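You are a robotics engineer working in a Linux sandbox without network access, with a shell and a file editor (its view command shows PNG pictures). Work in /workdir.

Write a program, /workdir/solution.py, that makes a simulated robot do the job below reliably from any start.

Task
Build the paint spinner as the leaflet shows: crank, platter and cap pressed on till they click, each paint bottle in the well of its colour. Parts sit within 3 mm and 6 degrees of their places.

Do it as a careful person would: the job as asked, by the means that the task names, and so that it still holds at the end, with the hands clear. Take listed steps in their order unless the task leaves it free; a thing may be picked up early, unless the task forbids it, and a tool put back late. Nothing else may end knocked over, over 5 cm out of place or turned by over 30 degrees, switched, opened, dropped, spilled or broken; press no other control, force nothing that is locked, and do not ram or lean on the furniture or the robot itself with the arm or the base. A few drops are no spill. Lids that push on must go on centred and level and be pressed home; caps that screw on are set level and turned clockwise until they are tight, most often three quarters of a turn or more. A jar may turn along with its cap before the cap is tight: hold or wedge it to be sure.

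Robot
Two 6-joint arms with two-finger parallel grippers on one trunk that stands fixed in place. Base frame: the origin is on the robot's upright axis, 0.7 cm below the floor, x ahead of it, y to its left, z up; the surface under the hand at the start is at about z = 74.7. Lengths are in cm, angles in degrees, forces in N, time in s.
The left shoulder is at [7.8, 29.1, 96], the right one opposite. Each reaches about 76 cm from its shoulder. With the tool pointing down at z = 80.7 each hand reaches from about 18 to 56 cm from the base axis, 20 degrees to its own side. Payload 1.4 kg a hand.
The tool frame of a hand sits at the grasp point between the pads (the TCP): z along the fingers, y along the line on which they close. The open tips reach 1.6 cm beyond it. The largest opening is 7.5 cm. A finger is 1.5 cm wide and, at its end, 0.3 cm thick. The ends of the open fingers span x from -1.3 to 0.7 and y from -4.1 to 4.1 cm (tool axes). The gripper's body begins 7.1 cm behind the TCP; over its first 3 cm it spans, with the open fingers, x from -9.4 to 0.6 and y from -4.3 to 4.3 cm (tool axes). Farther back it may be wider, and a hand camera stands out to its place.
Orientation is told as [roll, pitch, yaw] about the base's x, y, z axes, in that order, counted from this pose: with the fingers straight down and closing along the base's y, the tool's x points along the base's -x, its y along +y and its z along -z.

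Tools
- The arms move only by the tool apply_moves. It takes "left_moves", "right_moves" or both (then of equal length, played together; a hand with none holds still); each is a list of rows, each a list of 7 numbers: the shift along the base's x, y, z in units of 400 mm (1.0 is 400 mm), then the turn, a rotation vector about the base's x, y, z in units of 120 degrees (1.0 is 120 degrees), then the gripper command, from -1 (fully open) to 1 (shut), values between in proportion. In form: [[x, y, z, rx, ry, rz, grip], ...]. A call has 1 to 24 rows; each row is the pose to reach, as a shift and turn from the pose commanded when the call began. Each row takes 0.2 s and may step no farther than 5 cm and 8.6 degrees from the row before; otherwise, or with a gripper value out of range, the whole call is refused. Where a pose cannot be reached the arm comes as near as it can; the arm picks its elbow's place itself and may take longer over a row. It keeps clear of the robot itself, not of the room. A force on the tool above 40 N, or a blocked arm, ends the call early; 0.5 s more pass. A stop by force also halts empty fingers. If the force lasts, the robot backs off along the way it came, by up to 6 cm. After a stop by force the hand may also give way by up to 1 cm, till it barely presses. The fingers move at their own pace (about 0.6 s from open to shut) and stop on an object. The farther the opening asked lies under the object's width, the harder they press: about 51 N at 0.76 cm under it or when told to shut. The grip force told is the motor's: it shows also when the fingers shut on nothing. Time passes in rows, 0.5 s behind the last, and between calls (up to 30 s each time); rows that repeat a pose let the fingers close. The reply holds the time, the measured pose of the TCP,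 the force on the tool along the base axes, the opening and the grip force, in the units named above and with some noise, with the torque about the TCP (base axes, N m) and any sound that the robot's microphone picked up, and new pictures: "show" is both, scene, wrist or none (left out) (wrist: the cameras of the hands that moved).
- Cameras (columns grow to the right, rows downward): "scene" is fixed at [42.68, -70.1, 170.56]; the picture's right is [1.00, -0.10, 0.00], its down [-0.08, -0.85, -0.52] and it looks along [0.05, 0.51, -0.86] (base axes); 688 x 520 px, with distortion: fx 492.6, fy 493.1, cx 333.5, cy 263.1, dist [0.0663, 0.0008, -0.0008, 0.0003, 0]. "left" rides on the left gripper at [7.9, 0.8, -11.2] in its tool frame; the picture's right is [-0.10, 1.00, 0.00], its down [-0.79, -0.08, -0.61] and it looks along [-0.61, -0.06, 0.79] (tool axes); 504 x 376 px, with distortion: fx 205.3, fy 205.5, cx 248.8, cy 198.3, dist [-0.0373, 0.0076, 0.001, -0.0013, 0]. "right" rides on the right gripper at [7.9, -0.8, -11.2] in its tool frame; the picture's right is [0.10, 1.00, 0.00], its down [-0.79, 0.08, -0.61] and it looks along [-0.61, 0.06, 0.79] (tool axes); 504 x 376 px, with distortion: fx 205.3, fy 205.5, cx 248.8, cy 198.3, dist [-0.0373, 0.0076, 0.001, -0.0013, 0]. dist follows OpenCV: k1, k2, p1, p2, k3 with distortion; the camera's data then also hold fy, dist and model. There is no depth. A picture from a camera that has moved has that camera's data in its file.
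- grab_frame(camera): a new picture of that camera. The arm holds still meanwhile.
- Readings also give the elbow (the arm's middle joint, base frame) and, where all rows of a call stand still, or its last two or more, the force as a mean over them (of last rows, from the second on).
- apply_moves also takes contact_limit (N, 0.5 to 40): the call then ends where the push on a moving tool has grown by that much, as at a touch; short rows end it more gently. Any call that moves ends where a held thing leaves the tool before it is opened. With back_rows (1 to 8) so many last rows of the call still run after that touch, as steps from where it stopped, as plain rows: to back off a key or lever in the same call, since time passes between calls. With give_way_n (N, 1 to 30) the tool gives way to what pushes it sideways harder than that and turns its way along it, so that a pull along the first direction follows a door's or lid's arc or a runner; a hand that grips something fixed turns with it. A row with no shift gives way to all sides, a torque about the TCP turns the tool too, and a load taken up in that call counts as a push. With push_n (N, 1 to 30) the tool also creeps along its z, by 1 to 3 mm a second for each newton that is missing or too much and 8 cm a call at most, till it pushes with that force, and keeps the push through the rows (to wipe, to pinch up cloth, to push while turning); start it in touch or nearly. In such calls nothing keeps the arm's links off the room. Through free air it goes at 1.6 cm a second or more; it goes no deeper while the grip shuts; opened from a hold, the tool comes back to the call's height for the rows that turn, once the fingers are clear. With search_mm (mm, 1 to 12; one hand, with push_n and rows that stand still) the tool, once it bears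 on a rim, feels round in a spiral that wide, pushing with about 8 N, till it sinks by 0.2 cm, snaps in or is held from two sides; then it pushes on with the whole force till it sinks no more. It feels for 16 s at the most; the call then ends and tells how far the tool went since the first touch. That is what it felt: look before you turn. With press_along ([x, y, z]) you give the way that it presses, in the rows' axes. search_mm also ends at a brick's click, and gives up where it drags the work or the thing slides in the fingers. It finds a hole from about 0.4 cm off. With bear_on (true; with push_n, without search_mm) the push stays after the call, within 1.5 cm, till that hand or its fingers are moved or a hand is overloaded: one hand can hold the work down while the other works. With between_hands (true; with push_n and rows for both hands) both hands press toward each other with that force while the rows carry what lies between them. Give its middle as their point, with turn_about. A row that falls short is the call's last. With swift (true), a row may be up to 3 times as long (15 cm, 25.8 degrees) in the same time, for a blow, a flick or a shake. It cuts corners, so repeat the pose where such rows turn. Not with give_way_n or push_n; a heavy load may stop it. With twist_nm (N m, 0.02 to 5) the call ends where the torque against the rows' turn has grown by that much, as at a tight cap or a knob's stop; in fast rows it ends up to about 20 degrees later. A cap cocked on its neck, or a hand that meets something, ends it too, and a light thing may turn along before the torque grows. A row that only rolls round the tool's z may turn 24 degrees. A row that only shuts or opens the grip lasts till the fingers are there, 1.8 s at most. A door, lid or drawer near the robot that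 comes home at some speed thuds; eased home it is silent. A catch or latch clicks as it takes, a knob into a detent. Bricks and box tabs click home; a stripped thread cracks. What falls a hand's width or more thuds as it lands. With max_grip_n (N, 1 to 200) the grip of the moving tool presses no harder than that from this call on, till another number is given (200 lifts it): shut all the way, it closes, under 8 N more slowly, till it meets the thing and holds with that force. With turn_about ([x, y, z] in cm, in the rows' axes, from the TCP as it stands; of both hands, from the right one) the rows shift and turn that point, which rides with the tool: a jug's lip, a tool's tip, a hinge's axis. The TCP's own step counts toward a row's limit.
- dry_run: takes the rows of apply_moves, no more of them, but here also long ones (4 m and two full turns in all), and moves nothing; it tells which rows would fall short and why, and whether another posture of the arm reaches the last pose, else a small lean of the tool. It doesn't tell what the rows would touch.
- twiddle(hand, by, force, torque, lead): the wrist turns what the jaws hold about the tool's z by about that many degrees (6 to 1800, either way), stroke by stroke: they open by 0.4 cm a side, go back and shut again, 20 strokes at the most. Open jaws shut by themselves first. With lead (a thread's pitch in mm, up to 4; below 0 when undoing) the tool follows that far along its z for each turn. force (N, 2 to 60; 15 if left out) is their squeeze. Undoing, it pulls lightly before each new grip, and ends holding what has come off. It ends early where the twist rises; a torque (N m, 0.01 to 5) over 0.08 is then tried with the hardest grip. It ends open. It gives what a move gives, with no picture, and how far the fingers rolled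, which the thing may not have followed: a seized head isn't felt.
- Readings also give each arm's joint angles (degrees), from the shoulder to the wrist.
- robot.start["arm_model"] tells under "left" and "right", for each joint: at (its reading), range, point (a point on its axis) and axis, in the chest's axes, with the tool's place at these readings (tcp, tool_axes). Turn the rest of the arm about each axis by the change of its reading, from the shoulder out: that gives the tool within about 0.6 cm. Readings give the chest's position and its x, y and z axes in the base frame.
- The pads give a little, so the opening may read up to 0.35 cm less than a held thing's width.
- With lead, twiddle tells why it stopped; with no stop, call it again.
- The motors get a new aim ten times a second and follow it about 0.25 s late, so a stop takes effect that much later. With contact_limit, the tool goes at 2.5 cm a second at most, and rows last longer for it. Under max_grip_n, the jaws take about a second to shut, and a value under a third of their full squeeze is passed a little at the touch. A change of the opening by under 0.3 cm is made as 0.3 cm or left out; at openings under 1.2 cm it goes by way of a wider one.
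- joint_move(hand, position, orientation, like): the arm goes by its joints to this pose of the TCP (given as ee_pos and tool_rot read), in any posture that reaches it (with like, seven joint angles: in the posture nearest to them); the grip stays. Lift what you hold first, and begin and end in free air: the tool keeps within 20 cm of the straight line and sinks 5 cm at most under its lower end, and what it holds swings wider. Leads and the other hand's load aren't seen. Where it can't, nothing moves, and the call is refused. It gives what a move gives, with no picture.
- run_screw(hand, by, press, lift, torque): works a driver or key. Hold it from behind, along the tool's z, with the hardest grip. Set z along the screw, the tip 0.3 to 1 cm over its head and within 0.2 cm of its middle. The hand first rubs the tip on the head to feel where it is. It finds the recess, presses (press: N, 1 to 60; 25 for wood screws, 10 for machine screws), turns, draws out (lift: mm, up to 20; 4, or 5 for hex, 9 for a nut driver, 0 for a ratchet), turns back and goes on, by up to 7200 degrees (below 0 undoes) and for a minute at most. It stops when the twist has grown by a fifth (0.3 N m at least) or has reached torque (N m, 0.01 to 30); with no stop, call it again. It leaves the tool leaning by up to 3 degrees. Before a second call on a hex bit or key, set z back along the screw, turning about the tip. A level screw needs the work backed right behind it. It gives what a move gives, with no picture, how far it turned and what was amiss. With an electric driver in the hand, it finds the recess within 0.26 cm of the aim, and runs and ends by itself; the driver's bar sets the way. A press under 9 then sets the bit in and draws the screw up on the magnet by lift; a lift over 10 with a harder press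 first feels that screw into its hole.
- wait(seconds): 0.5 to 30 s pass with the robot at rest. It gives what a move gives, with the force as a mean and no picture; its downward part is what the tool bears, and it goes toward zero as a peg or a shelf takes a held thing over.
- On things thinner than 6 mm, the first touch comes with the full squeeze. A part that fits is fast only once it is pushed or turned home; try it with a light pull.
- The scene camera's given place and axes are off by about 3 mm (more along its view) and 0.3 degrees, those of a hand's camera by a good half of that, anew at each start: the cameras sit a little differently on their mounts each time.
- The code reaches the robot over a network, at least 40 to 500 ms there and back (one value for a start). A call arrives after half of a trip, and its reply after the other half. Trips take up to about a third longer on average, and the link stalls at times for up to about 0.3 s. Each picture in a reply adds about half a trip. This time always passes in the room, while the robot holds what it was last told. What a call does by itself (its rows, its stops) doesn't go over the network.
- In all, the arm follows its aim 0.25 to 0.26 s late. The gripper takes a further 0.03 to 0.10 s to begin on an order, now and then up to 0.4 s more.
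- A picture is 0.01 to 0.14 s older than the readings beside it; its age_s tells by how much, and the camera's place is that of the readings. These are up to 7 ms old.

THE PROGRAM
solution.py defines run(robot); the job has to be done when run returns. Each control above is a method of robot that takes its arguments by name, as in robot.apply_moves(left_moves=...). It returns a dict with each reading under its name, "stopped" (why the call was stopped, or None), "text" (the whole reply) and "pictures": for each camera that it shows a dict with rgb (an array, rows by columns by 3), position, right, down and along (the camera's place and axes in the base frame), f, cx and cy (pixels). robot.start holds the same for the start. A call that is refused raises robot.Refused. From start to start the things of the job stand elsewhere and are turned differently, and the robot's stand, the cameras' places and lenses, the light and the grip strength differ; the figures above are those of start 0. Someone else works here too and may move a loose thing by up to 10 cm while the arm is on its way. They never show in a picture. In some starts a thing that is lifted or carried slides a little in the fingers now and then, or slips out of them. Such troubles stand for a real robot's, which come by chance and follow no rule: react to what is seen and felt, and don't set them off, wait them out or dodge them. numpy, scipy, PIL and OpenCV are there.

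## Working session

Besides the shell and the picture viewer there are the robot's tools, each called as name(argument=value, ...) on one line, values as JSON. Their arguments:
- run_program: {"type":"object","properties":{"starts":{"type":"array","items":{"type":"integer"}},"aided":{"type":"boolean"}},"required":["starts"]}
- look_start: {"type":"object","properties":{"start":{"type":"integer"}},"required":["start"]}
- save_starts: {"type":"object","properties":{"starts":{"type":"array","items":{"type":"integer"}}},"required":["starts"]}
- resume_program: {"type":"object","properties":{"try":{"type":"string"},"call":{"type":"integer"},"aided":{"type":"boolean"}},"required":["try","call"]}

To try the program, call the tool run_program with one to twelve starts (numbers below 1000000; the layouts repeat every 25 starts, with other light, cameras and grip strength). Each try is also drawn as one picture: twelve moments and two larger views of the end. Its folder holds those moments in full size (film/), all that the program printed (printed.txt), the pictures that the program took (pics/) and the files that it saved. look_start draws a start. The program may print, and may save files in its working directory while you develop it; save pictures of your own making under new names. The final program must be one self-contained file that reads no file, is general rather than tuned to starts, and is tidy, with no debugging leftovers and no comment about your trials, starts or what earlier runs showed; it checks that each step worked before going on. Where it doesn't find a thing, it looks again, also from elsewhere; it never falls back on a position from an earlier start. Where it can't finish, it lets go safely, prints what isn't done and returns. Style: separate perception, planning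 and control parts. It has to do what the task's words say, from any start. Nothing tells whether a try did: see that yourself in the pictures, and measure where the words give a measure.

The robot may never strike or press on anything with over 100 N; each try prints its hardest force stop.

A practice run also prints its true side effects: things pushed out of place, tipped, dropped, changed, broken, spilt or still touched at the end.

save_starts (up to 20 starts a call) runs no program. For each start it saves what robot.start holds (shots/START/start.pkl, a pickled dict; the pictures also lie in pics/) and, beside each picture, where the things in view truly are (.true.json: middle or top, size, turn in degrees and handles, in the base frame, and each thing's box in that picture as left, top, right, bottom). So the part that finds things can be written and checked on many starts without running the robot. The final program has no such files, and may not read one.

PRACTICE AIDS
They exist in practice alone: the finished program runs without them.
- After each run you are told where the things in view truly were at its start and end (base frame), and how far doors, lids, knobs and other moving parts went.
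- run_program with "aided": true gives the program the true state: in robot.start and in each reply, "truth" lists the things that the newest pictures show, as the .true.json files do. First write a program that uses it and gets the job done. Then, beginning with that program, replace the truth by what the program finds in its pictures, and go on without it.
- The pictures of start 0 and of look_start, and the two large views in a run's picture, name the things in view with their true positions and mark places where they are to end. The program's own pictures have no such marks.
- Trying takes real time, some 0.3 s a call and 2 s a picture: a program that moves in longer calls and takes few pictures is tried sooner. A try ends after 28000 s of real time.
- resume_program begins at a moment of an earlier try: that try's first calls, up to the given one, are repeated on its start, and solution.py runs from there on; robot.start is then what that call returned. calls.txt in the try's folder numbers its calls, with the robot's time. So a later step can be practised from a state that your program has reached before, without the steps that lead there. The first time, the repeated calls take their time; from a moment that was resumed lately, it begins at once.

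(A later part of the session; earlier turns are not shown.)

```bash
cd /workdir; mkdir -p src exp; cat > src/a_geom.py <<'E'
"""Builds the paint spinner: gears, bridge, crank, guard, platter, card, cap, bottles."""
import math

import cv2
import numpy as np
from scipy.spatial.transform import Rotation

# =====================================================================
# Geometry (cm, degrees; a pose is a 4 x 4 matrix)
# =====================================================================

EX, EY, EZ = np.eye(3)
DOWN = np.diag([-1.0, 1.0, -1.0])
HANDS = ("left", "right")


def vec(*values):
    return np.array(values, float)


def norm(v):
    return float(np.linalg.norm(v))


def unit(v):
    v = np.asarray(v, float)
    return v / np.maximum(np.linalg.norm(v, axis=-1, keepdims=True), 1e-12)


def rot(rotvec):
    """Rotation matrix of a rotation vector in degrees."""
    return cv2.Rodrigues(np.radians(np.asarray(rotvec, float)))[0]


def rotvec_of(matrix):
    return Rotation.from_matrix(matrix[:3, :3]).as_rotvec(degrees=True)


def pose(rotation=None, position=None):
    out = np.eye(4)
    if rotation is not None:
        out[:3, :3] = rotation
    if position is not None:
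        out[:3, 3] = position
    return out


def inv(frame):
    return pose(frame[:3, :3].T, -frame[:3, :3].T @ frame[:3, 3])


def apply(frame, points):
    return np.asarray(points, float) @ frame[:3, :3].T + frame[:3, 3]


def shifted(frame, offset):
    return pose(frame[:3, :3], frame[:3, 3] + offset)


def turned(frame, rotvec, about):
    """The frame turned about a point, all in base axes."""
    r = rot(rotvec)
    return pose(r @ frame[:3, :3], r @ (frame[:3, 3] - about) + about)


def difference(a, b):
    """Shift and rotation vector, in base axes, that lead from pose a to pose b."""
    return b[:3, 3] - a[:3, 3], rotvec_of(b[:3, :3] @ a[:3, :3].T)


def blend(a, b, share):
    shift, turn = difference(a, b)
    return pose(rot(turn * share) @ a[:3, :3], a[:3, 3] + shift * share)


def angle_between(a, b):
    return math.degrees(math.atan2(norm(np.cross(a, b)), float(np.dot(a, b))))


def swing(a, b):
    """Shortest rotation vector that turns direction a into direction b."""
    return unit(np.cross(a, b)) * angle_between(a, b)


def heading(v):
    return math.degrees(math.atan2(v[1], v[0]))


def wrap(angle, period=360.0):
    return (angle + period / 2) % period - period / 2


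# =====================================================================
# Arm kinematics
# =====================================================================

ARM_ROOT = {"left": vec(6, 30, 96), "right": vec(6, -30, 96)}
SHOULDER_OFFSET, UPPER_ARM, WRIST_DROP = 2.0, 26.4, 7.4
FOREARM, FOREARM_BEND = math.hypot(24.5, 6.0), math.degrees(math.atan2(6.0, 24.5))
WRIST_IN_TOOL = vec(-4.4, 0, -16.63)
JOINT_LOW = vec(-140, -88, 2, -88, -88, -118)
JOINT_HIGH = vec(140, 118, 175, 88, 88, 118)


def arm_points(hand, q):
    """Elbow, end of the forearm and tool pose at the joint angles q."""
    plane = rot(EZ * q[0])

    def link(length, lean):
        return plane @ vec(math.sin(math.radians(lean)), 0, math.cos(math.radians(lean))) * length

    elbow = ARM_ROOT[hand] + link(SHOULDER_OFFSET, 90) + link(UPPER_ARM, q[1])
    forearm = elbow + link(FOREARM, q[1] + q[2] - FOREARM_BEND)
    lean = q[1] + q[2] + q[3]
    r = plane @ rot(EY * (lean - 180)) @ rot(EX * q[4]) @ rot(EZ * q[5]) @ DOWN
    return elbow, forearm, pose(r, forearm + link(WRIST_DROP, lean) - r @ WRIST_IN_TOOL)


def solve_joints(hand, tools):
    """Joint angles for tool poses (..., 4, 4), and the degrees left to the nearest limit."""
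    r = tools[..., :3, :3]
    wrist = tools[..., :3, 3] + r @ WRIST_IN_TOOL - ARM_ROOT[hand]
    turn = np.arctan2(wrist[..., 1], wrist[..., 0])
    m = r @ DOWN
    c, s = np.cos(turn)[..., None], np.sin(turn)[..., None]
    ahead, aside = c * m[..., 0, :] + s * m[..., 1, :], c * m[..., 1, :] - s * m[..., 0, :]
    lean = np.arctan2(ahead[..., 2], m[..., 2, 2]) + np.pi
    side = -np.arcsin(np.clip(aside[..., 2], -1, 1))
    roll = np.arctan2(aside[..., 0], aside[..., 1])
    out = np.hypot(wrist[..., 0], wrist[..., 1]) - SHOULDER_OFFSET - WRIST_DROP * np.sin(lean)
    up = wrist[..., 2] - WRIST_DROP * np.cos(lean)
    cosine = (out ** 2 + up ** 2 - UPPER_ARM ** 2 - FOREARM ** 2) / (2 * UPPER_ARM * FOREARM)
    bend = np.arccos(np.clip(cosine, -1, 1))
    shoulder = np.arctan2(out, up) - np.arctan2(FOREARM * np.sin(bend), UPPER_ARM + FOREARM * np.cos(bend))
    elbow = bend + math.radians(FOREARM_BEND)
    q = np.degrees(np.stack([turn, shoulder, elbow, lean - shoulder - elbow, side, roll], -1))
    stretch = np.where(cosine < 1, np.degrees(bend) / 2, (1 - cosine) * 100)
    return q, np.minimum(np.minimum(q - JOINT_LOW, JOINT_HIGH - q).min(-1), stretch)


def tool_rotation(yaw, lean, roll=0.0):
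    """Fingers down, leaning ahead by lean, that lean pointing along the heading yaw."""
    return rot(EZ * yaw) @ rot(EX * roll) @ rot(-EY * lean) @ DOWN

E
cat > exp/lib0.py <<'E'
import pickle, time
CAM_IN_TOOL={'left':vec(7.9,0.8,-11.2),'right':vec(7.9,-0.8,-11.2)}
class Rig:
    def __init__(s,robot):
        s.robot=robot; s.r=robot.start; s.log=[]
        s.cmd={h:s.meas(h) for h in HANDS}; s.grip={h:-1.0 for h in HANDS}
    def meas(s,h):
        return pose(Rotation.from_euler('xyz',s.r[h+'_tool_rot'],degrees=True).as_matrix()@DOWN,s.r[h+'_ee_pos'])
    def rows(s,h,poses,show=None,tag='',**kw):
        for i in range(0,len(poses),24):
            ch=poses[i:i+24]; rows=[]
            for T in ch:
                d,w=difference(s.cmd[h],T); rows.append([float(x) for x in (*(d/40),*(w/120),s.grip[h])])
            a={h+'_moves':rows}; a.update(kw)
            if show and i+24>=len(poses): a['show']=show
            s.r=s.robot.apply_moves(**a); s.cmd[h]=ch[-1]
            s.log.append(dict(s.r,tag=tag,hand=h,cmd=s.cmd[h].copy()))
            if s.r['stopped']:
                print('STOP',tag,s.r['stopped']); s.cmd[h]=s.meas(h); break
        d,w=difference(poses[-1],s.meas(h))
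        print(tag,h,'t',s.r['time'],'err',d.round(2),w.round(1),'F',s.r[h+'_ft_force'],'gap',s.r[h+'_finger_gap'],s.r[h+'_grasp_force'])
        return s.r
    def line(s,h,T,step=3.0,hold=0,**kw):
        d,w=difference(s.cmd[h],T); n=max(1,math.ceil(max(norm(d)/step,norm(w)/7)))
        return s.rows(h,[blend(s.cmd[h],T,(i+1)/n) for i in range(n)]+[T]*hold,**kw)
    def joint(s,h,T,hold=0,**kw):
        q0,_=solve_joints(h,s.cmd[h]); q1,m=solve_joints(h,T)
        if m<0: print('unreachable',kw.get('tag'),q1,m); return
        n=1
        while True:
            P=[s.cmd[h]]+[arm_points(h,q0+(q1-q0)*(i+1)/n)[2] for i in range(n)]
            D=[difference(a,b) for a,b in zip(P,P[1:])]
            if all(norm(d)<4 and norm(w)<8 for d,w in D): break
            n+=1
        return s.rows(h,P[1:]+[T]*hold,**kw)
    def set_gap(s,h,gap,n=4,**kw):
        s.grip[h]=float(np.clip(1-2*gap/7.5,-1,1)); return s.rows(h,[s.cmd[h]]*n,**kw)
    def grab(s,c,tag=''):
        r=s.robot.grab_frame(camera=c); s.log.append(dict(r,tag=tag,hand=c)); return r
    def save(s,name='log.pkl'):
        pickle.dump(s.log,open(name,'wb'))
def view_pose(h,target,yaw,lean,dist,off=20):
    """tool pose whose camera sees target at dist, off degrees above the optical axis in the picture"""
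    R=tool_rotation(yaw,lean); a=math.radians(37.6-off)
    return pose(R,np.array(target)-R@(CAM_IN_TOOL[h]+dist*vec(-math.sin(a),0,math.cos(a))))
def radial(h,p): return heading(np.array(p)-ARM_ROOT[h])
E
cat > exp/e1.py <<'E'
def run(robot):
    g=Rig(robot)
    T={t['name']:t for t in robot.start['truth']}
    print(T.keys())
    def look(h,name,p,lean,dist,off,dyaw=0):
        V=view_pose(h,p,radial(h,p)+dyaw,lean,dist,off)
        up=V.copy(); up[2,3]=max(V[2,3],90)
        if g.cmd[h][2,3]<89: 
            u=g.cmd[h].copy(); u[2,3]=90; g.line(h,u,tag='up')
        if solve_joints(h,V)[1]<1 or solve_joints(h,up)[1]<1: print('skip',name); return
        g.joint(h,up,tag='to '+name)
        g.line(h,V,hold=2,show='wrist',tag=name)
    b=T['spinner base']['centre']
    look('left','base',b,20,26,20); print(g.r['text'])
    look('left','base2',np.array(b)+[2,7,2],25,17,5)
    look('left','base3',np.array(b)+[2,-7,2],25,17,5)
    g.joint('left',pose(tool_rotation(-5,30),[60,20,92]),hold=2,show='wrist',tag='leaflet')
    for n in ['round card','black platter','splash guard','purple cap']:
        if n in T: look('left',n,T[n]['centre'],25,21,10)
    for n in ['red gear','yellow gear','blue gear','gear bridge','orange crank','yellow paint bottle']:
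        if n in T: look('right',n,T[n]['centre'],25,21,15)
    g.set_gap('right',0,show='wrist',tag='shut'); print(g.r['text'])
    g.set_gap('right',2,show='wrist',tag='gap2')
    print(g.grab('scene')['text'])
    g.save()
E
cat > mk.sh <<'E'
#!/bin/bash
cat src/a_geom.py exp/lib0.py "$@" > solution.py
E
chmod +x mk.sh; ./mk.sh exp/e1.py; python3 - <<'E'
import pickle
from solution import *
st=pickle.load(open('shots/0/start.pkl','rb'))
class R: start=st
g=Rig(R)
for h in HANDS:
    q,m=solve_joints(h,g.meas(h)); print(q,m,st[h+'_joint angles'],difference(arm_points(h,q)[2],g.meas(h)))
E
```

```text
[-26.98921133   9.74637341  82.43599992  87.68239118  -0.4916417
  26.69022788] 0.3176088202956464 [27.0, 9.7, 0.0, 82.5, 87.7, 89.6, 26.7] (array([3.55271368e-15, 0.00000000e+00, 0.00000000e+00]), array([-2.51248689e-15, -4.61595512e-15,  1.97699715e-15]))
[-29.54155279   5.15143969  90.41333674  84.19021146  -0.43585574
  29.34248471] 3.8097885428005043 [-29.5, 5.2, 0.0, 90.4, 84.2, 90.5, -29.3] (array([-7.10542736e-15,  0.00000000e+00, -1.42108547e-14]), array([8.00674543e-15, 1.40692812e-14, 5.66479676e-15]))
```

run_program(starts=[8], aided=true)

```text
start 8: the program ran to its end; ended at 65 s after 36 calls; force stops 0; side effects: none; picture: runs/004_start8/film.png
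truly, at the start (base frame, cm): spinner base middle [51.9, 13.3, 77.3], turned -86.0 degrees; red gear middle [39.2, -4.8, 78.4], turned 170.0 degrees; yellow gear middle [55.5, -16.5, 76.4], turned -92.0 degrees; blue gear middle [69.3, -21.5, 77.2], turned -105.0 degrees; gear bridge middle [45.9, -17.7, 77.2], turned -92.0 degrees; splash guard middle [58.2, 55.9, 77.4], turned -19.0 degrees; round card middle [45.0, 38.7, 77.3], turned -87.0 degrees; red paint bottle middle [37.6, 12.4, 78.5], turned -97.0 degrees; yellow paint bottle middle [35.2, -18.4, 79.3], turned 118.0 degrees; blue paint bottle middle [31.9, 5.2, 78.5], turned 101.0 degrees; orange crank middle [34.6, -37.7, 75.3], turned -173.0 degrees; black platter middle [58.0, 39.4, 76.9], turned -87.0 degrees; purple cap middle [39.7, 63.6, 75.6], turned 132.0 degrees; bowl board middle [50.6, 45.8, 76.3], turned -87.0 degrees; gear board middle [46.4, -17.7, 75.4], turned -92.0 degrees
truly, at the end (base frame, cm): spinner base middle [51.9, 13.3, 77.3], turned -86.0 degrees; red gear middle [39.2, -4.8, 78.4], turned 170.0 degrees; yellow gear middle [55.5, -16.5, 76.4], turned -92.0 degrees; blue gear middle [69.3, -21.5, 77.2], turned -105.0 degrees; gear bridge middle [45.9, -17.7, 77.2], turned -92.0 degrees; splash guard middle [58.2, 55.9, 77.4], turned -19.0 degrees; round card middle [45.0, 38.7, 77.3], turned -87.0 degrees; red paint bottle middle [37.6, 12.4, 78.5], turned -97.0 degrees; yellow paint bottle middle [35.2, -18.4, 79.3], turned 118.0 degrees; blue paint bottle middle [31.9, 5.2, 78.5], turned 101.0 degrees; orange crank middle [34.6, -37.7, 75.3], turned -173.0 degrees; black platter middle [58.0, 39.4, 76.9], turned -87.0 degrees; purple cap middle [39.7, 63.6, 75.6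], turned 132.0 degrees; gear board middle [46.4, -17.7, 75.4], turned -92.0 degrees; bowl board middle [50.6, 45.8, 76.3], turned -87.0 degrees
 err [ 0.15 -0.    0.  ] [-0.2  0.4  0.1] F [3.2, 3.3, -0.8] gap 7.5 0.0
purple cap left t 34.7 err [-0.04 -0.05  0.12] [0.1 0.3 0. ] F [1.3, 0.9, 1.5] gap 7.5 0.1
to red gear right t 37.8 err [-0.12 -0.04 -0.18] [0.  0.3 0.2] F [-2.6, -2.4, 0.2] gap 7.5 0.0
red gear right t 39.5 err [-0.11 -0.01  0.03] [0.1 0.2 0.1] F [0.4, 0.1, 1.1] gap 7.5 0.0
up right t 40.9 err [ 0.    0.05 -0.22] [0.1 0.2 0.2] F [-1.3, -0.2, -2.5] gap 7.5 0.1
to yellow gear right t 42.9 err [-0.   -0.06  0.31] [-0.  -0.3 -0.1] F [0.2, -0.6, 0.4] gap 7.5 0.1
yellow gear right t 44.8 err [ 0.05 -0.12  0.25] [-0.  -0.3 -0.2] F [0.2, 0.2, 1.5] gap 7.5 0.0
up right t 46.4 err [ 0.16 -0.11 -0.1 ] [-0.  -0.2 -0.2] F [-0.2, -0.9, -1.8] gap 7.5 0.1
skip blue gear
to gear bridge right t 47.8 err [ 0.08 -0.05  0.03] [-0.   0.3  0. ] F [3.9, 1.3, 0.7] gap 7.5 0.1
gear bridge right t 49.5 err [0.16 0.   0.24] [ 0.1  0.2 -0. ] F [0.3, 0.4, 1.6] gap 7.5 0.0
up right t 50.9 err [ 0.11  0.05 -0.19] [0.1 0.1 0.1] F [-0.8, 0.7, -1.4] gap 7.5 0.1
to orange crank right t 52.9 err [ 0.25 -0.18  0.06] [-0.2 -0.4 -0.1] F [2.2, -0.4, 1.3] gap 7.5 0.1
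orange crank right t 54.8 err [-0.01 -0.09  0.11] [-0.1  0.1  0.1] F [0.0, -0.1, 1.6] gap 7.5 0.0
up right t 56.3 err [ 0.01 -0.05 -0.01] [-0.1  0.   0.1] F [-1.0, -0.2, -2.0] gap 7.5 0.1
to yellow paint bottle right t 58.1 err [-0.05 -0.14  0.  ] [0.  0.1 0.5] F [-0.1, -0.9, 0.8] gap 7.5 0.1
yellow paint bottle right t 59.8 err [ 0.03 -0.02  0.12] [0.1 0.  0.5] F [0.4, 0.5, 1.7] gap 7.5 0.0
shut right t 62.1 err [-0.01 -0.01  0.06] [0.2 0.2 0.2] F [-0.3, -0.1, 0.8] gap 0.0 37.0
time: 62.1
left_ee_pos: [36.83, 59.57, 81.57]
left_tool_rot: [0.3, -24.8, 44.8]
left_ft_force: [-0.3, 0.8, 1.8]
left_mean force: [-0.14, 0.15, 1.24]
left_moment: [-0.05, 0.02, -0.03]
left_finger_gap: 7.5
left_grasp_force: 0.0
left_joint angles: [-43.6, 30.4, 0.0, 105.8, 19.0, 90.8, 1.1]
left_elbow: [17.09, 40.6, 118.81]
right_ee_pos: [31.54, -19.0, 86.71]
right_tool_rot: [0.3, -24.9, 21.7]
right_ft_force: [-0.3, -0.1, 0.8]
right_mean force: [-0.34, -0.23, 1.27]
right_moment: [-0.01, -0.01, 0.04]
right_finger_gap: 0.0
right_grasp_force: 37.0
right_joint angles: [23.3, -5.5, 0.0, 137.5, 23.2, 90.3, 1.4]
right_elbow: [5.48, -30.21, 122.3]
right joints allow a turn about the tool's z of: [120.0, -120.0]
chest position: [-0.01, -0.0, 96.0]
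chest axes: [[1.0, 0.0, 0.0], [0.0, 1.0, 0.0], [0.0, 0.0, 1.0]]
gap2 right t 64.1 err [0.   0.02 0.07] [0.  0.1 0.4] F [-0.6, -1.0, 0.9] gap 2.0 0.1
taken
```

```bash
cd /workdir; ls runs/004_start8 runs/004_start8/pics; head -c 2500 runs/004_start8/printed.txt; head -c 600 runs/004_start8/calls.txt; cat > dev/show.py <<'E'
import pickle,sys,cv2,numpy as np,glob
def pics(run):
    L=pickle.load(open(glob.glob(f'/workdir/runs/{run}*/**/log.pkl',recursive=True)[0],'rb')); out=[]
    for r in L:
        for c,p in (r.get('pictures') or {}).items(): out.append((r,c,p))
    return out
def tile(ims,cols):
    while len(ims)%cols: ims.append(np.zeros_like(ims[0]))
    return np.vstack([np.hstack(ims[i:i+cols]) for i in range(0,len(ims),cols)])
if __name__=='__main__':
    P=pics(sys.argv[1]); idx=eval(sys.argv[2]) if len(sys.argv)>2 and sys.argv[2]!='all' else range(len(P))
    sc=float(sys.argv[3]) if len(sys.argv)>3 else 1; cols=int(sys.argv[4]) if len(sys.argv)>4 else 4
    crop=eval(sys.argv[5]) if len(sys.argv)>5 else (0,0,504,376)
    ims=[]
    for k,i in enumerate(idx):
        r,c,p=P[i]; im=p['rgb'][:,:,::-1]
        if c=='scene': im=cv2.resize(im,(504,376))
        cr=crop[k] if isinstance(crop,list) else crop
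        im=cv2.resize(im[cr[1]:cr[1]+cr[3],cr[0]:cr[0]+cr[2]],None,fx=sc,fy=sc,interpolation=cv2.INTER_CUBIC)
        cv2.putText(im,f"{i} {c[0]} {r['tag']}",(3,16),0,0.55,(0,0,255),2); ims.append(im)
    cv2.imwrite('/workdir/view/v.png',tile(ims,cols))
E
python3 dev/show.py 004
```

```text
runs/004_start8:
calls.txt
film
film.png
log.pkl
pics
printed.txt
solution.py

runs/004_start8/pics:
000_left.json
000_left.png
000_right.json
000_right.png
000_scene.json
000_scene.png
002_left.json
002_left.png
005_left.json
005_left.png
009_left.json
009_left.png
010_left.json
010_left.png
013_left.json
013_left.png
017_left.json
017_left.png
021_left.json
021_left.png
025_left.json
025_left.png
027_right.json
027_right.png
031_right.json
031_right.png
035_right.json
035_right.png
039_right.json
039_right.png
043_right.json
043_right.png
044_right.json
044_right.png
046_right.json
046_right.png
047_scene.json
047_scene.png
dict_keys(['spinner base', 'red gear', 'yellow gear', 'blue gear', 'gear bridge', 'splash guard', 'round card', 'red paint bottle', 'yellow paint bottle', 'blue paint bottle', 'orange crank', 'black platter', 'purple cap', 'bowl board', 'gear board'])
to base left t 2.5 err [-0.15  0.02  0.1 ] [-0.   0.2 -0.2] F [-2.8, 1.6, 0.1] gap 7.5 0.1
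base left t 4.0 err [-0.16 -0.    0.1 ] [-0.1  0.3 -0.4] F [-3.3, 1.2, -0.4] gap 7.5 0.0
time: 4.0
left_ee_pos: [47.13, 14.12, 90.18]
left_tool_rot: [-0.2, -19.8, -20.3]
left_ft_force: [-3.3, 1.2, -0.4]
left_mean force: [-2.82, 1.11, -0.46]
left_moment: [-0.03, 0.03, -0.03]
left_finger_gap: 7.5
left_grasp_force: 0.0
left_joint angles: [21.1, 30.1, 0.0, 84.0, 46.0, 90.1, 0.7]
left_elbow: [20.2, 24.5, 118.81]
right_ee_pos: [30.55, -37.92, 96.37]
right_tool_rot: [-0.5, 0.3, -0.3]
right_ft_force: [0.6, -0.5, 0.7]
right_mean force: [0.78, -0.17, 0.24]
right_moment: [-0.02, -0.01, 0.04]
right_finger_gap: 7.5
right_grasp_force: 0.1
right_joint angles: [-15.0, 6.3, 0.0, 101.6, 72.2, 90.5, -14.7]
right_elbow: [10.71, -31.3, 122.19]
left joints allow a turn about the tool's z of: [120.0, -120.0]
chest position: [-0.01, -0.0, 96.0]
chest axes: [[1.0, 0.0, 0.0], [0.0, 1.0, 0.0], [0.0, 0.0, 1.0]]
to base2 left t 5.4 err [-0.06  0.01  0.08] [ 0.3  0.1 -0. ] F [0.6, 0.2, 1.2] gap 7.5 0.0
base2 left t 7.2 err [0.02 0.24 0.24] [ 0.1 -0.2  0.3] F [0.5, -0.1, 1.7] gap 7.5 0.1
up left t 8.8 err [ 0.12  0.02 -0.17] [ 0.2 -0.1  0. ] F [0.1, 0.8, -1.8] gap 7.5 0.2
to base3 left t 10.5 err [0.02 0.03 0.2 ] [-0.2 -0.2  0.1] F [-6.0, 3.1, -2.3] gap 7.5 0.0
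base3 left t 12.4 err [-0.08 -0.06  0.14] [-0.1  0.   0.1] F [1.0, -0.4, 0.4] gap 7.5 0.1
leaflet left t 14.8 err [-0.08 -0.19  0.11] [-0.2 -0.2 -0.3] F [-3.7, 1.2, -1.0] gap 7.5 0.1
to round card left t 17.4 err [-0.2   0.07  0.03] [0.  0.2 0.3] F [3.0, 1.2, 1.1] gap 7.5 0.1
round card left t 19.3 err [-0.28 -0.01  0.19] [0.1 0.  0.2] F [-0.3, -0.6, 2.1] gap 7.5 0.2
up left t 20.9 err [-0.16 -0.04 -0.13] [ 0.1 -0.1  0.2] F [1.0, 0.5, -1.8] gap 7.5 0.0
to black platter left t 22.5 err [-0.05 -0.    0.08] [ 0.  -0.1  0.4] F [-5.3, -0.8, -1.3] gap 7.5 0.2
black platter left t 24.4 err [-0.06  0.01  0.34] [-0.1  0.1  0.2] F [0.0, 0.0, 1.3] gap 7.5 0.0
up left t 26.0 err [ 0.08 -0.02 -0.21] [-0.   0.2  0.3] F [-1.6, -1.1, -1.6] gap 7.5 0.2
to splash guard left t 27.7 err [0.14 0.18 0.16] [ 0.2 -0.1  0.3] F [-6.8, -2.7, -1.8] gap 7.5 0.0
splash guard left t 29.5 err [-0.01  0.09  0.18] [0.  0.1 0.21 2.5 s apply_moves
2 4.0 s apply_moves
3 5.4 s apply_moves
4 7.2 s apply_moves
5 8.8 s apply_moves
6 10.5 s apply_moves
7 12.4 s apply_moves
8 14.8 s apply_moves
9 17.4 s apply_moves
10 19.3 s apply_moves
11 20.9 s apply_moves
12 22.5 s apply_moves
13 24.4 s apply_moves
14 26.0 s apply_moves
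15 27.7 s apply_moves
16 29.5 s apply_moves
17 31.0 s apply_moves
18 32.9 s apply_moves
19 34.7 s apply_moves
20 37.8 s apply_moves
21 39.5 s apply_moves
22 40.9 s apply_moves
23 42.9 s apply_moves
24 44.8 s apply_moves
25 46.4 s apply_moves
26 47.8 s apply_moves
27 49.5 s apply_moves
28 50.9 s apply_move
```

View /workdir/view/v.png

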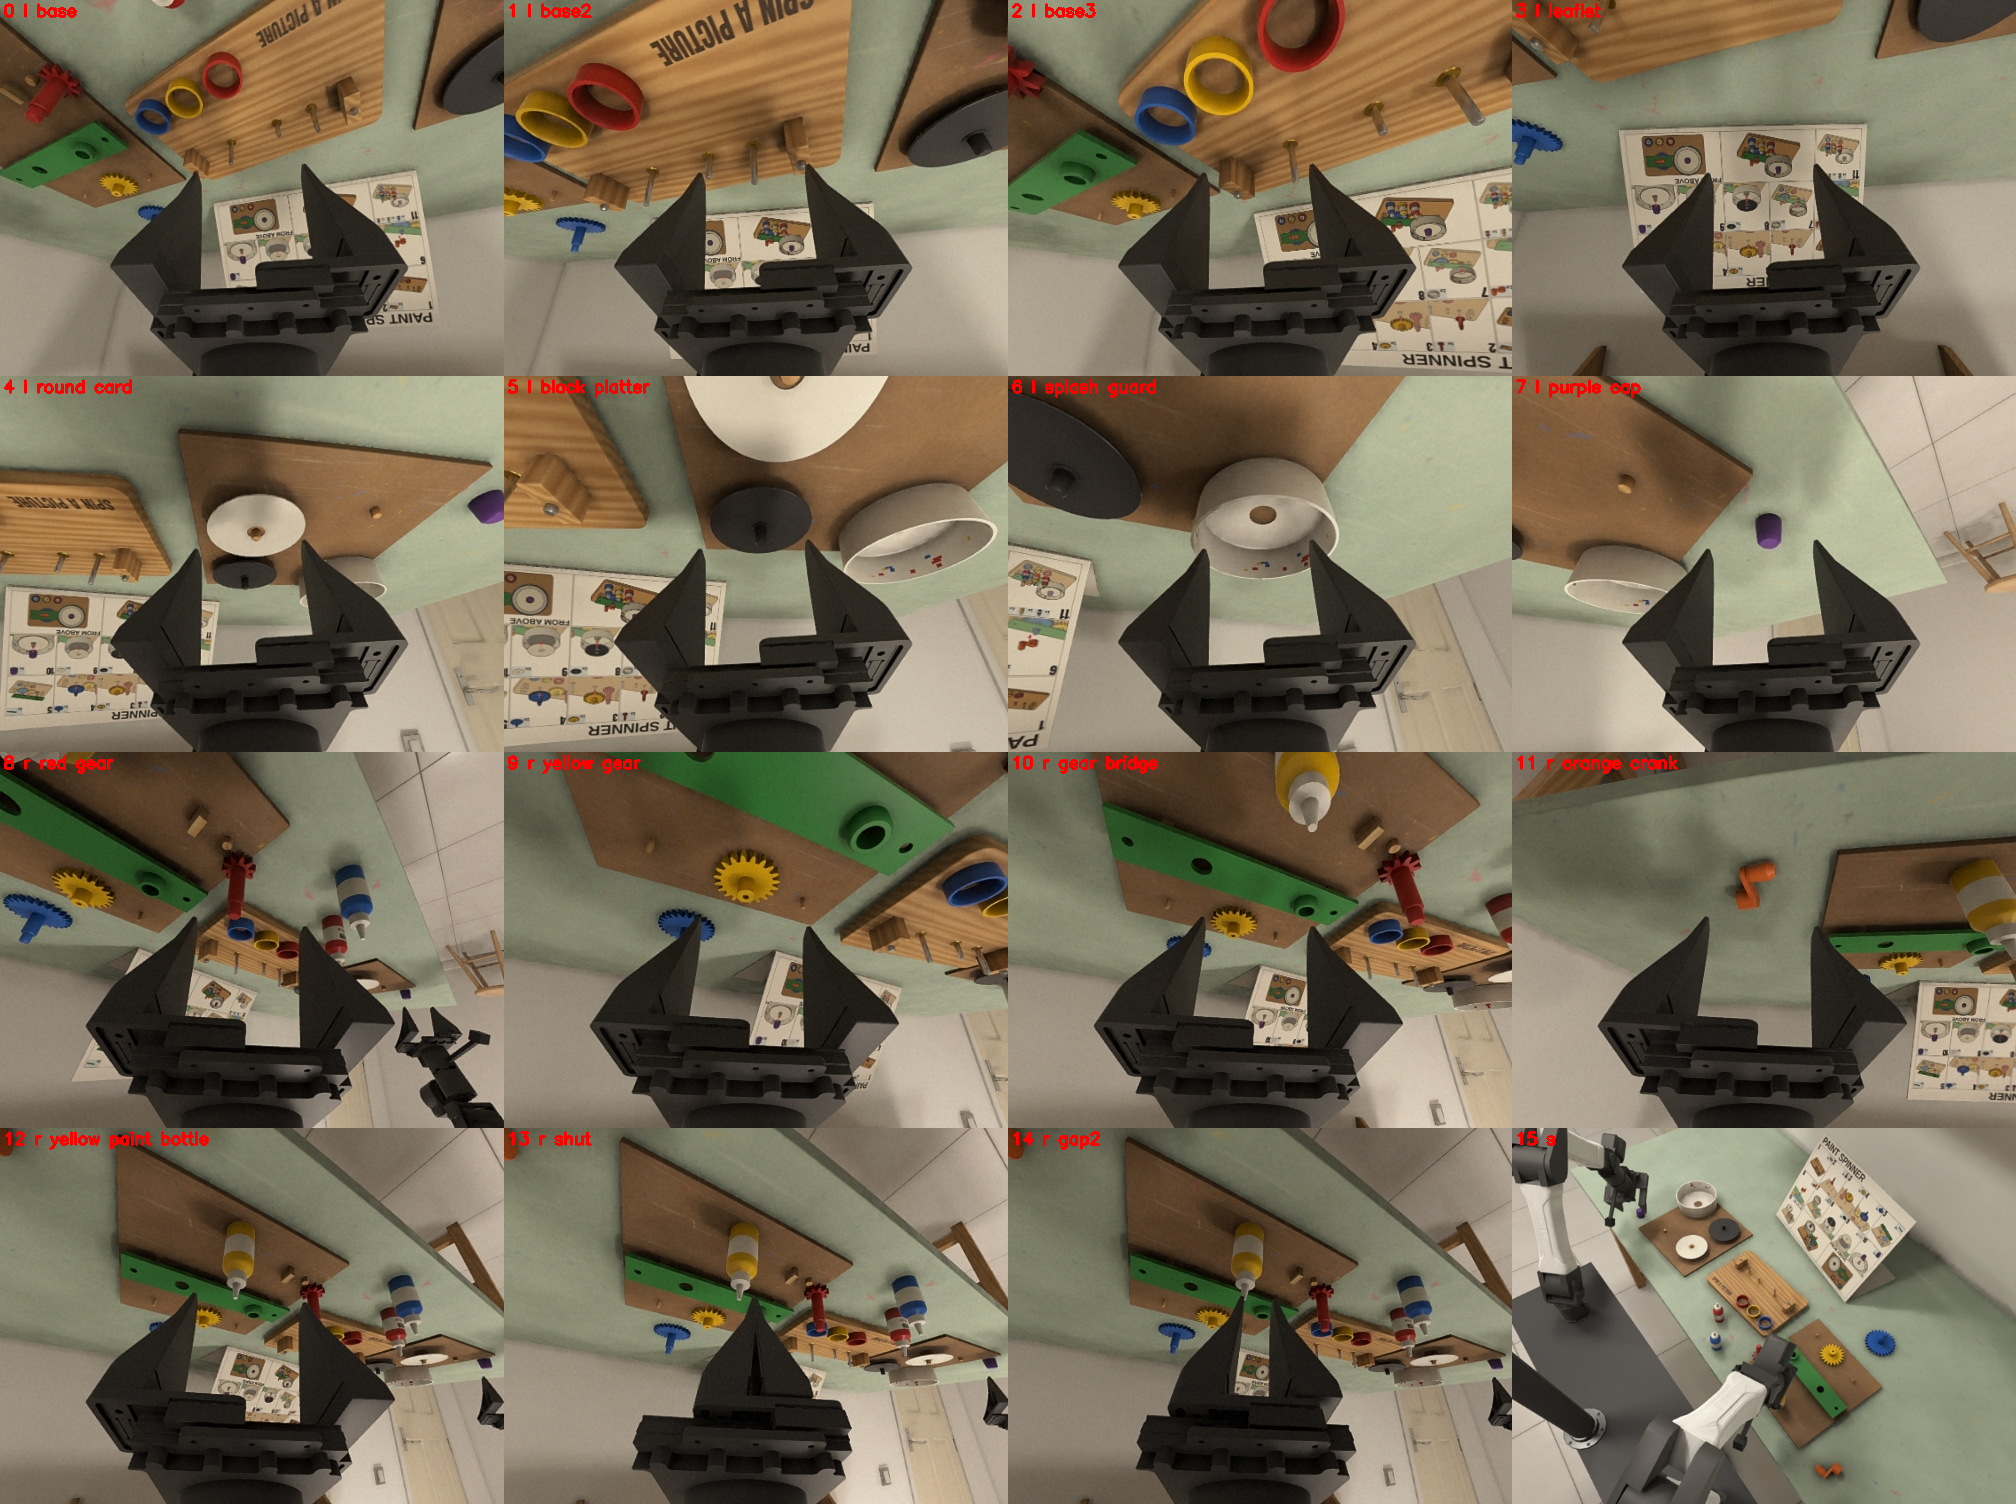

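```bash
cd /workdir; sed -i 's|        cv2.putText(im,f"{i}|        if c!="scene": im=np.ascontiguousarray(im[::-1,::-1])\n        if len(sys.argv)>6: im=(255*(im/255.)**float(sys.argv[6])).astype(np.uint8)\n        cv2.putText(im,f"{i}|' dev/show.py; python3 dev/show.py 004 "[8,8,9,11,2,1,6,4]" 4 4 "[(180,80,120,120),(0,100,120,120),(180,70,120,120),(180,70,120,120),(384,30,120,120),(200,90,120,120),(10,40,120,120),(195,100,120,120)]" 0.7
```

```text
(no output)
```

View /workdir/view/v.png

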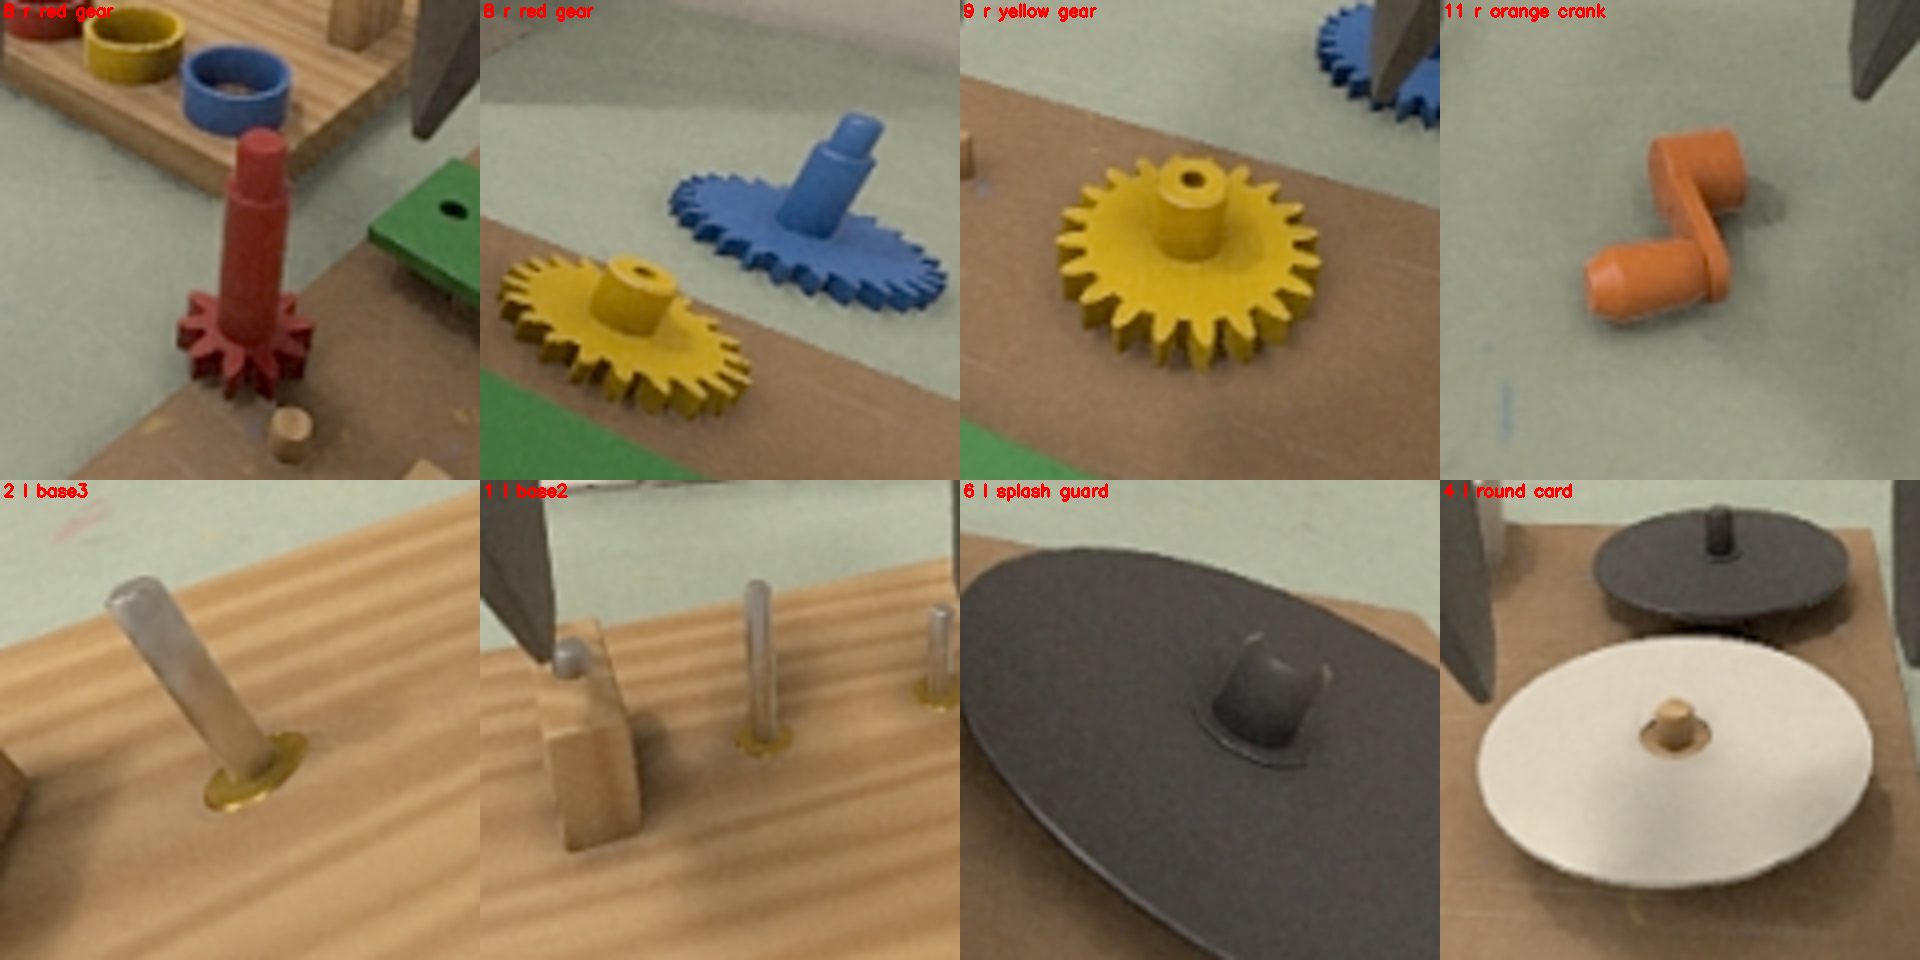

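```bash
cd /workdir; cat >> exp/lib0.py <<'E'
def hand_pts(h):
    P=[]
    for z in np.linspace(-7,1.6,6):
        for y in (-4.2,4.2):
            for x in np.linspace(0.7,-1.3-(1.6-z)*0.85,3): P.append((x,y*(1+(1.6-z)*0.07),z))
    for z in (-7,-10,-14):
        for x in (-9.4,-4.4,0.6):
            for y in (-4.3,0,4.3): P.append((x,y,z))
    for z in (-18,-22,-26):
        for x in (-9,-1): 
            for y in (-3.5,3.5): P.append((x,y,z))
    c=CAM_IN_TOOL[h]
    for d in [(0,0,0),(3,0,0),(0,0,-3),(3,0,-3),(-3,0,-2),(1,1.5,-1),(1,-1.5,-1)]: P.append(c+d)
    return np.array(P,float)
def clear(h,T,things):
    p=apply(T,hand_pts(h)); z0=things['spinner base']['foot_top_z'][0]; m=p[:,2].min()-z0
    for t in things.values():
        s=np.array(t['size'],float)
        if t['tilt']>20: s[:2]=s.max()
        s[2]=t['foot_top_z'][1]-t['foot_top_z'][0]
        l=np.abs((p-t['centre'])@rot(EZ*t['yaw']))-s/2
        m=min(m,np.linalg.norm(np.maximum(l,0),axis=1).min())
    return m
def visit(g,h,V,tag,things,zup=91):
    up=V.copy(); up[2,3]=max(V[2,3],zup)
    u=g.cmd[h].copy(); u[2,3]=max(u[2,3],zup)
    if u[2,3]>g.cmd[h][2,3]: g.line(h,u,tag='up')
    g.joint(h,up,tag='to')
    g.line(h,V,hold=2,show='wrist',tag=tag)
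def sample_view(rng,h,p,things,dist,lean=(-20,60),dyaw=100,off=(8,32),zup=91):
    for k in range(4000):
        V=view_pose(h,p,radial(h,p)+rng.uniform(-dyaw,dyaw),rng.uniform(*lean),rng.uniform(*dist)+k/300,rng.uniform(*off))
        up=V.copy(); up[2,3]=max(V[2,3],zup)
        if V[0,3]>things['spinner base']['centre'][0]+14 and abs(V[1,3]-5)<35: continue
        if solve_joints(h,V)[1]<4 or solve_joints(h,up)[1]<3: continue
        if min(clear(h,blend(V,up,a),things) for a in (0,.3,.6,1))>2.0: return V
def park(g,h):
    s=1 if h=='left' else -1
    g.joint(h,arm_points(h,vec(60*s,-10,105,60,0,0))[2],tag='park')
E
cat > exp/e2.py <<'E'
def run(robot):
    g=Rig(robot); rng=np.random.default_rng(1)
    T={t['name']:t for t in robot.start['truth']}
    park(g,'right'); park(g,'left')
    for t in g.grab('scene')['truth']: T[t['name']]=t
    b=np.array(T['spinner base']['centre'])
    for h,names in (('left',['round card','black platter','splash guard','purple cap']),('right',['red gear','yellow gear','blue gear','gear bridge','orange crank','yellow paint bottle'])):
        for i in range(20):
            V=sample_view(rng,h,b+[rng.uniform(-3,3),rng.uniform(-9,9),-0.5],T,(11,28),lean=(0,55))
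            if V is not None: visit(g,h,V,'spinner base',T)
        for n in names:
            for i in range(4):
                p=np.array(T[n]['centre'])+([0,6*(i-1.5),0] if n=='gear bridge' else 0)
                V=sample_view(rng,h,p,T,(8,13) if max(T[n]['size'])<8 else (12,16),lean=(20,60) if i<2 else (-20,20))
                if V is not None: visit(g,h,V,n,T)
        g.line(h,shifted(g.cmd[h],[0,0,max(0,91-g.cmd[h][2,3])]))
        park(g,h)
    # hands look at each other
    g.joint('left',pose(tool_rotation(-10,20),[40,8,92]),tag='l')
    c=apply(g.cmd['left'],[-2,0,-5])
    for yaw,lean in ((80,100),(50,100),(110,90)):
        g.joint('right',view_pose('right',c,yaw,lean,26,22),hold=2,show='wrist',tag='hand')
    g.set_gap('left',0); g.grab('right','hand')
    g.joint('left',pose(tool_rotation(-70,45),[40,4,92]),tag='l'); g.grab('right','hand')
    g.set_gap('left',7.5); g.grab('right','hand')
    g.save()
E
./mk.sh exp/e2.py
```

```text
(no output)
```

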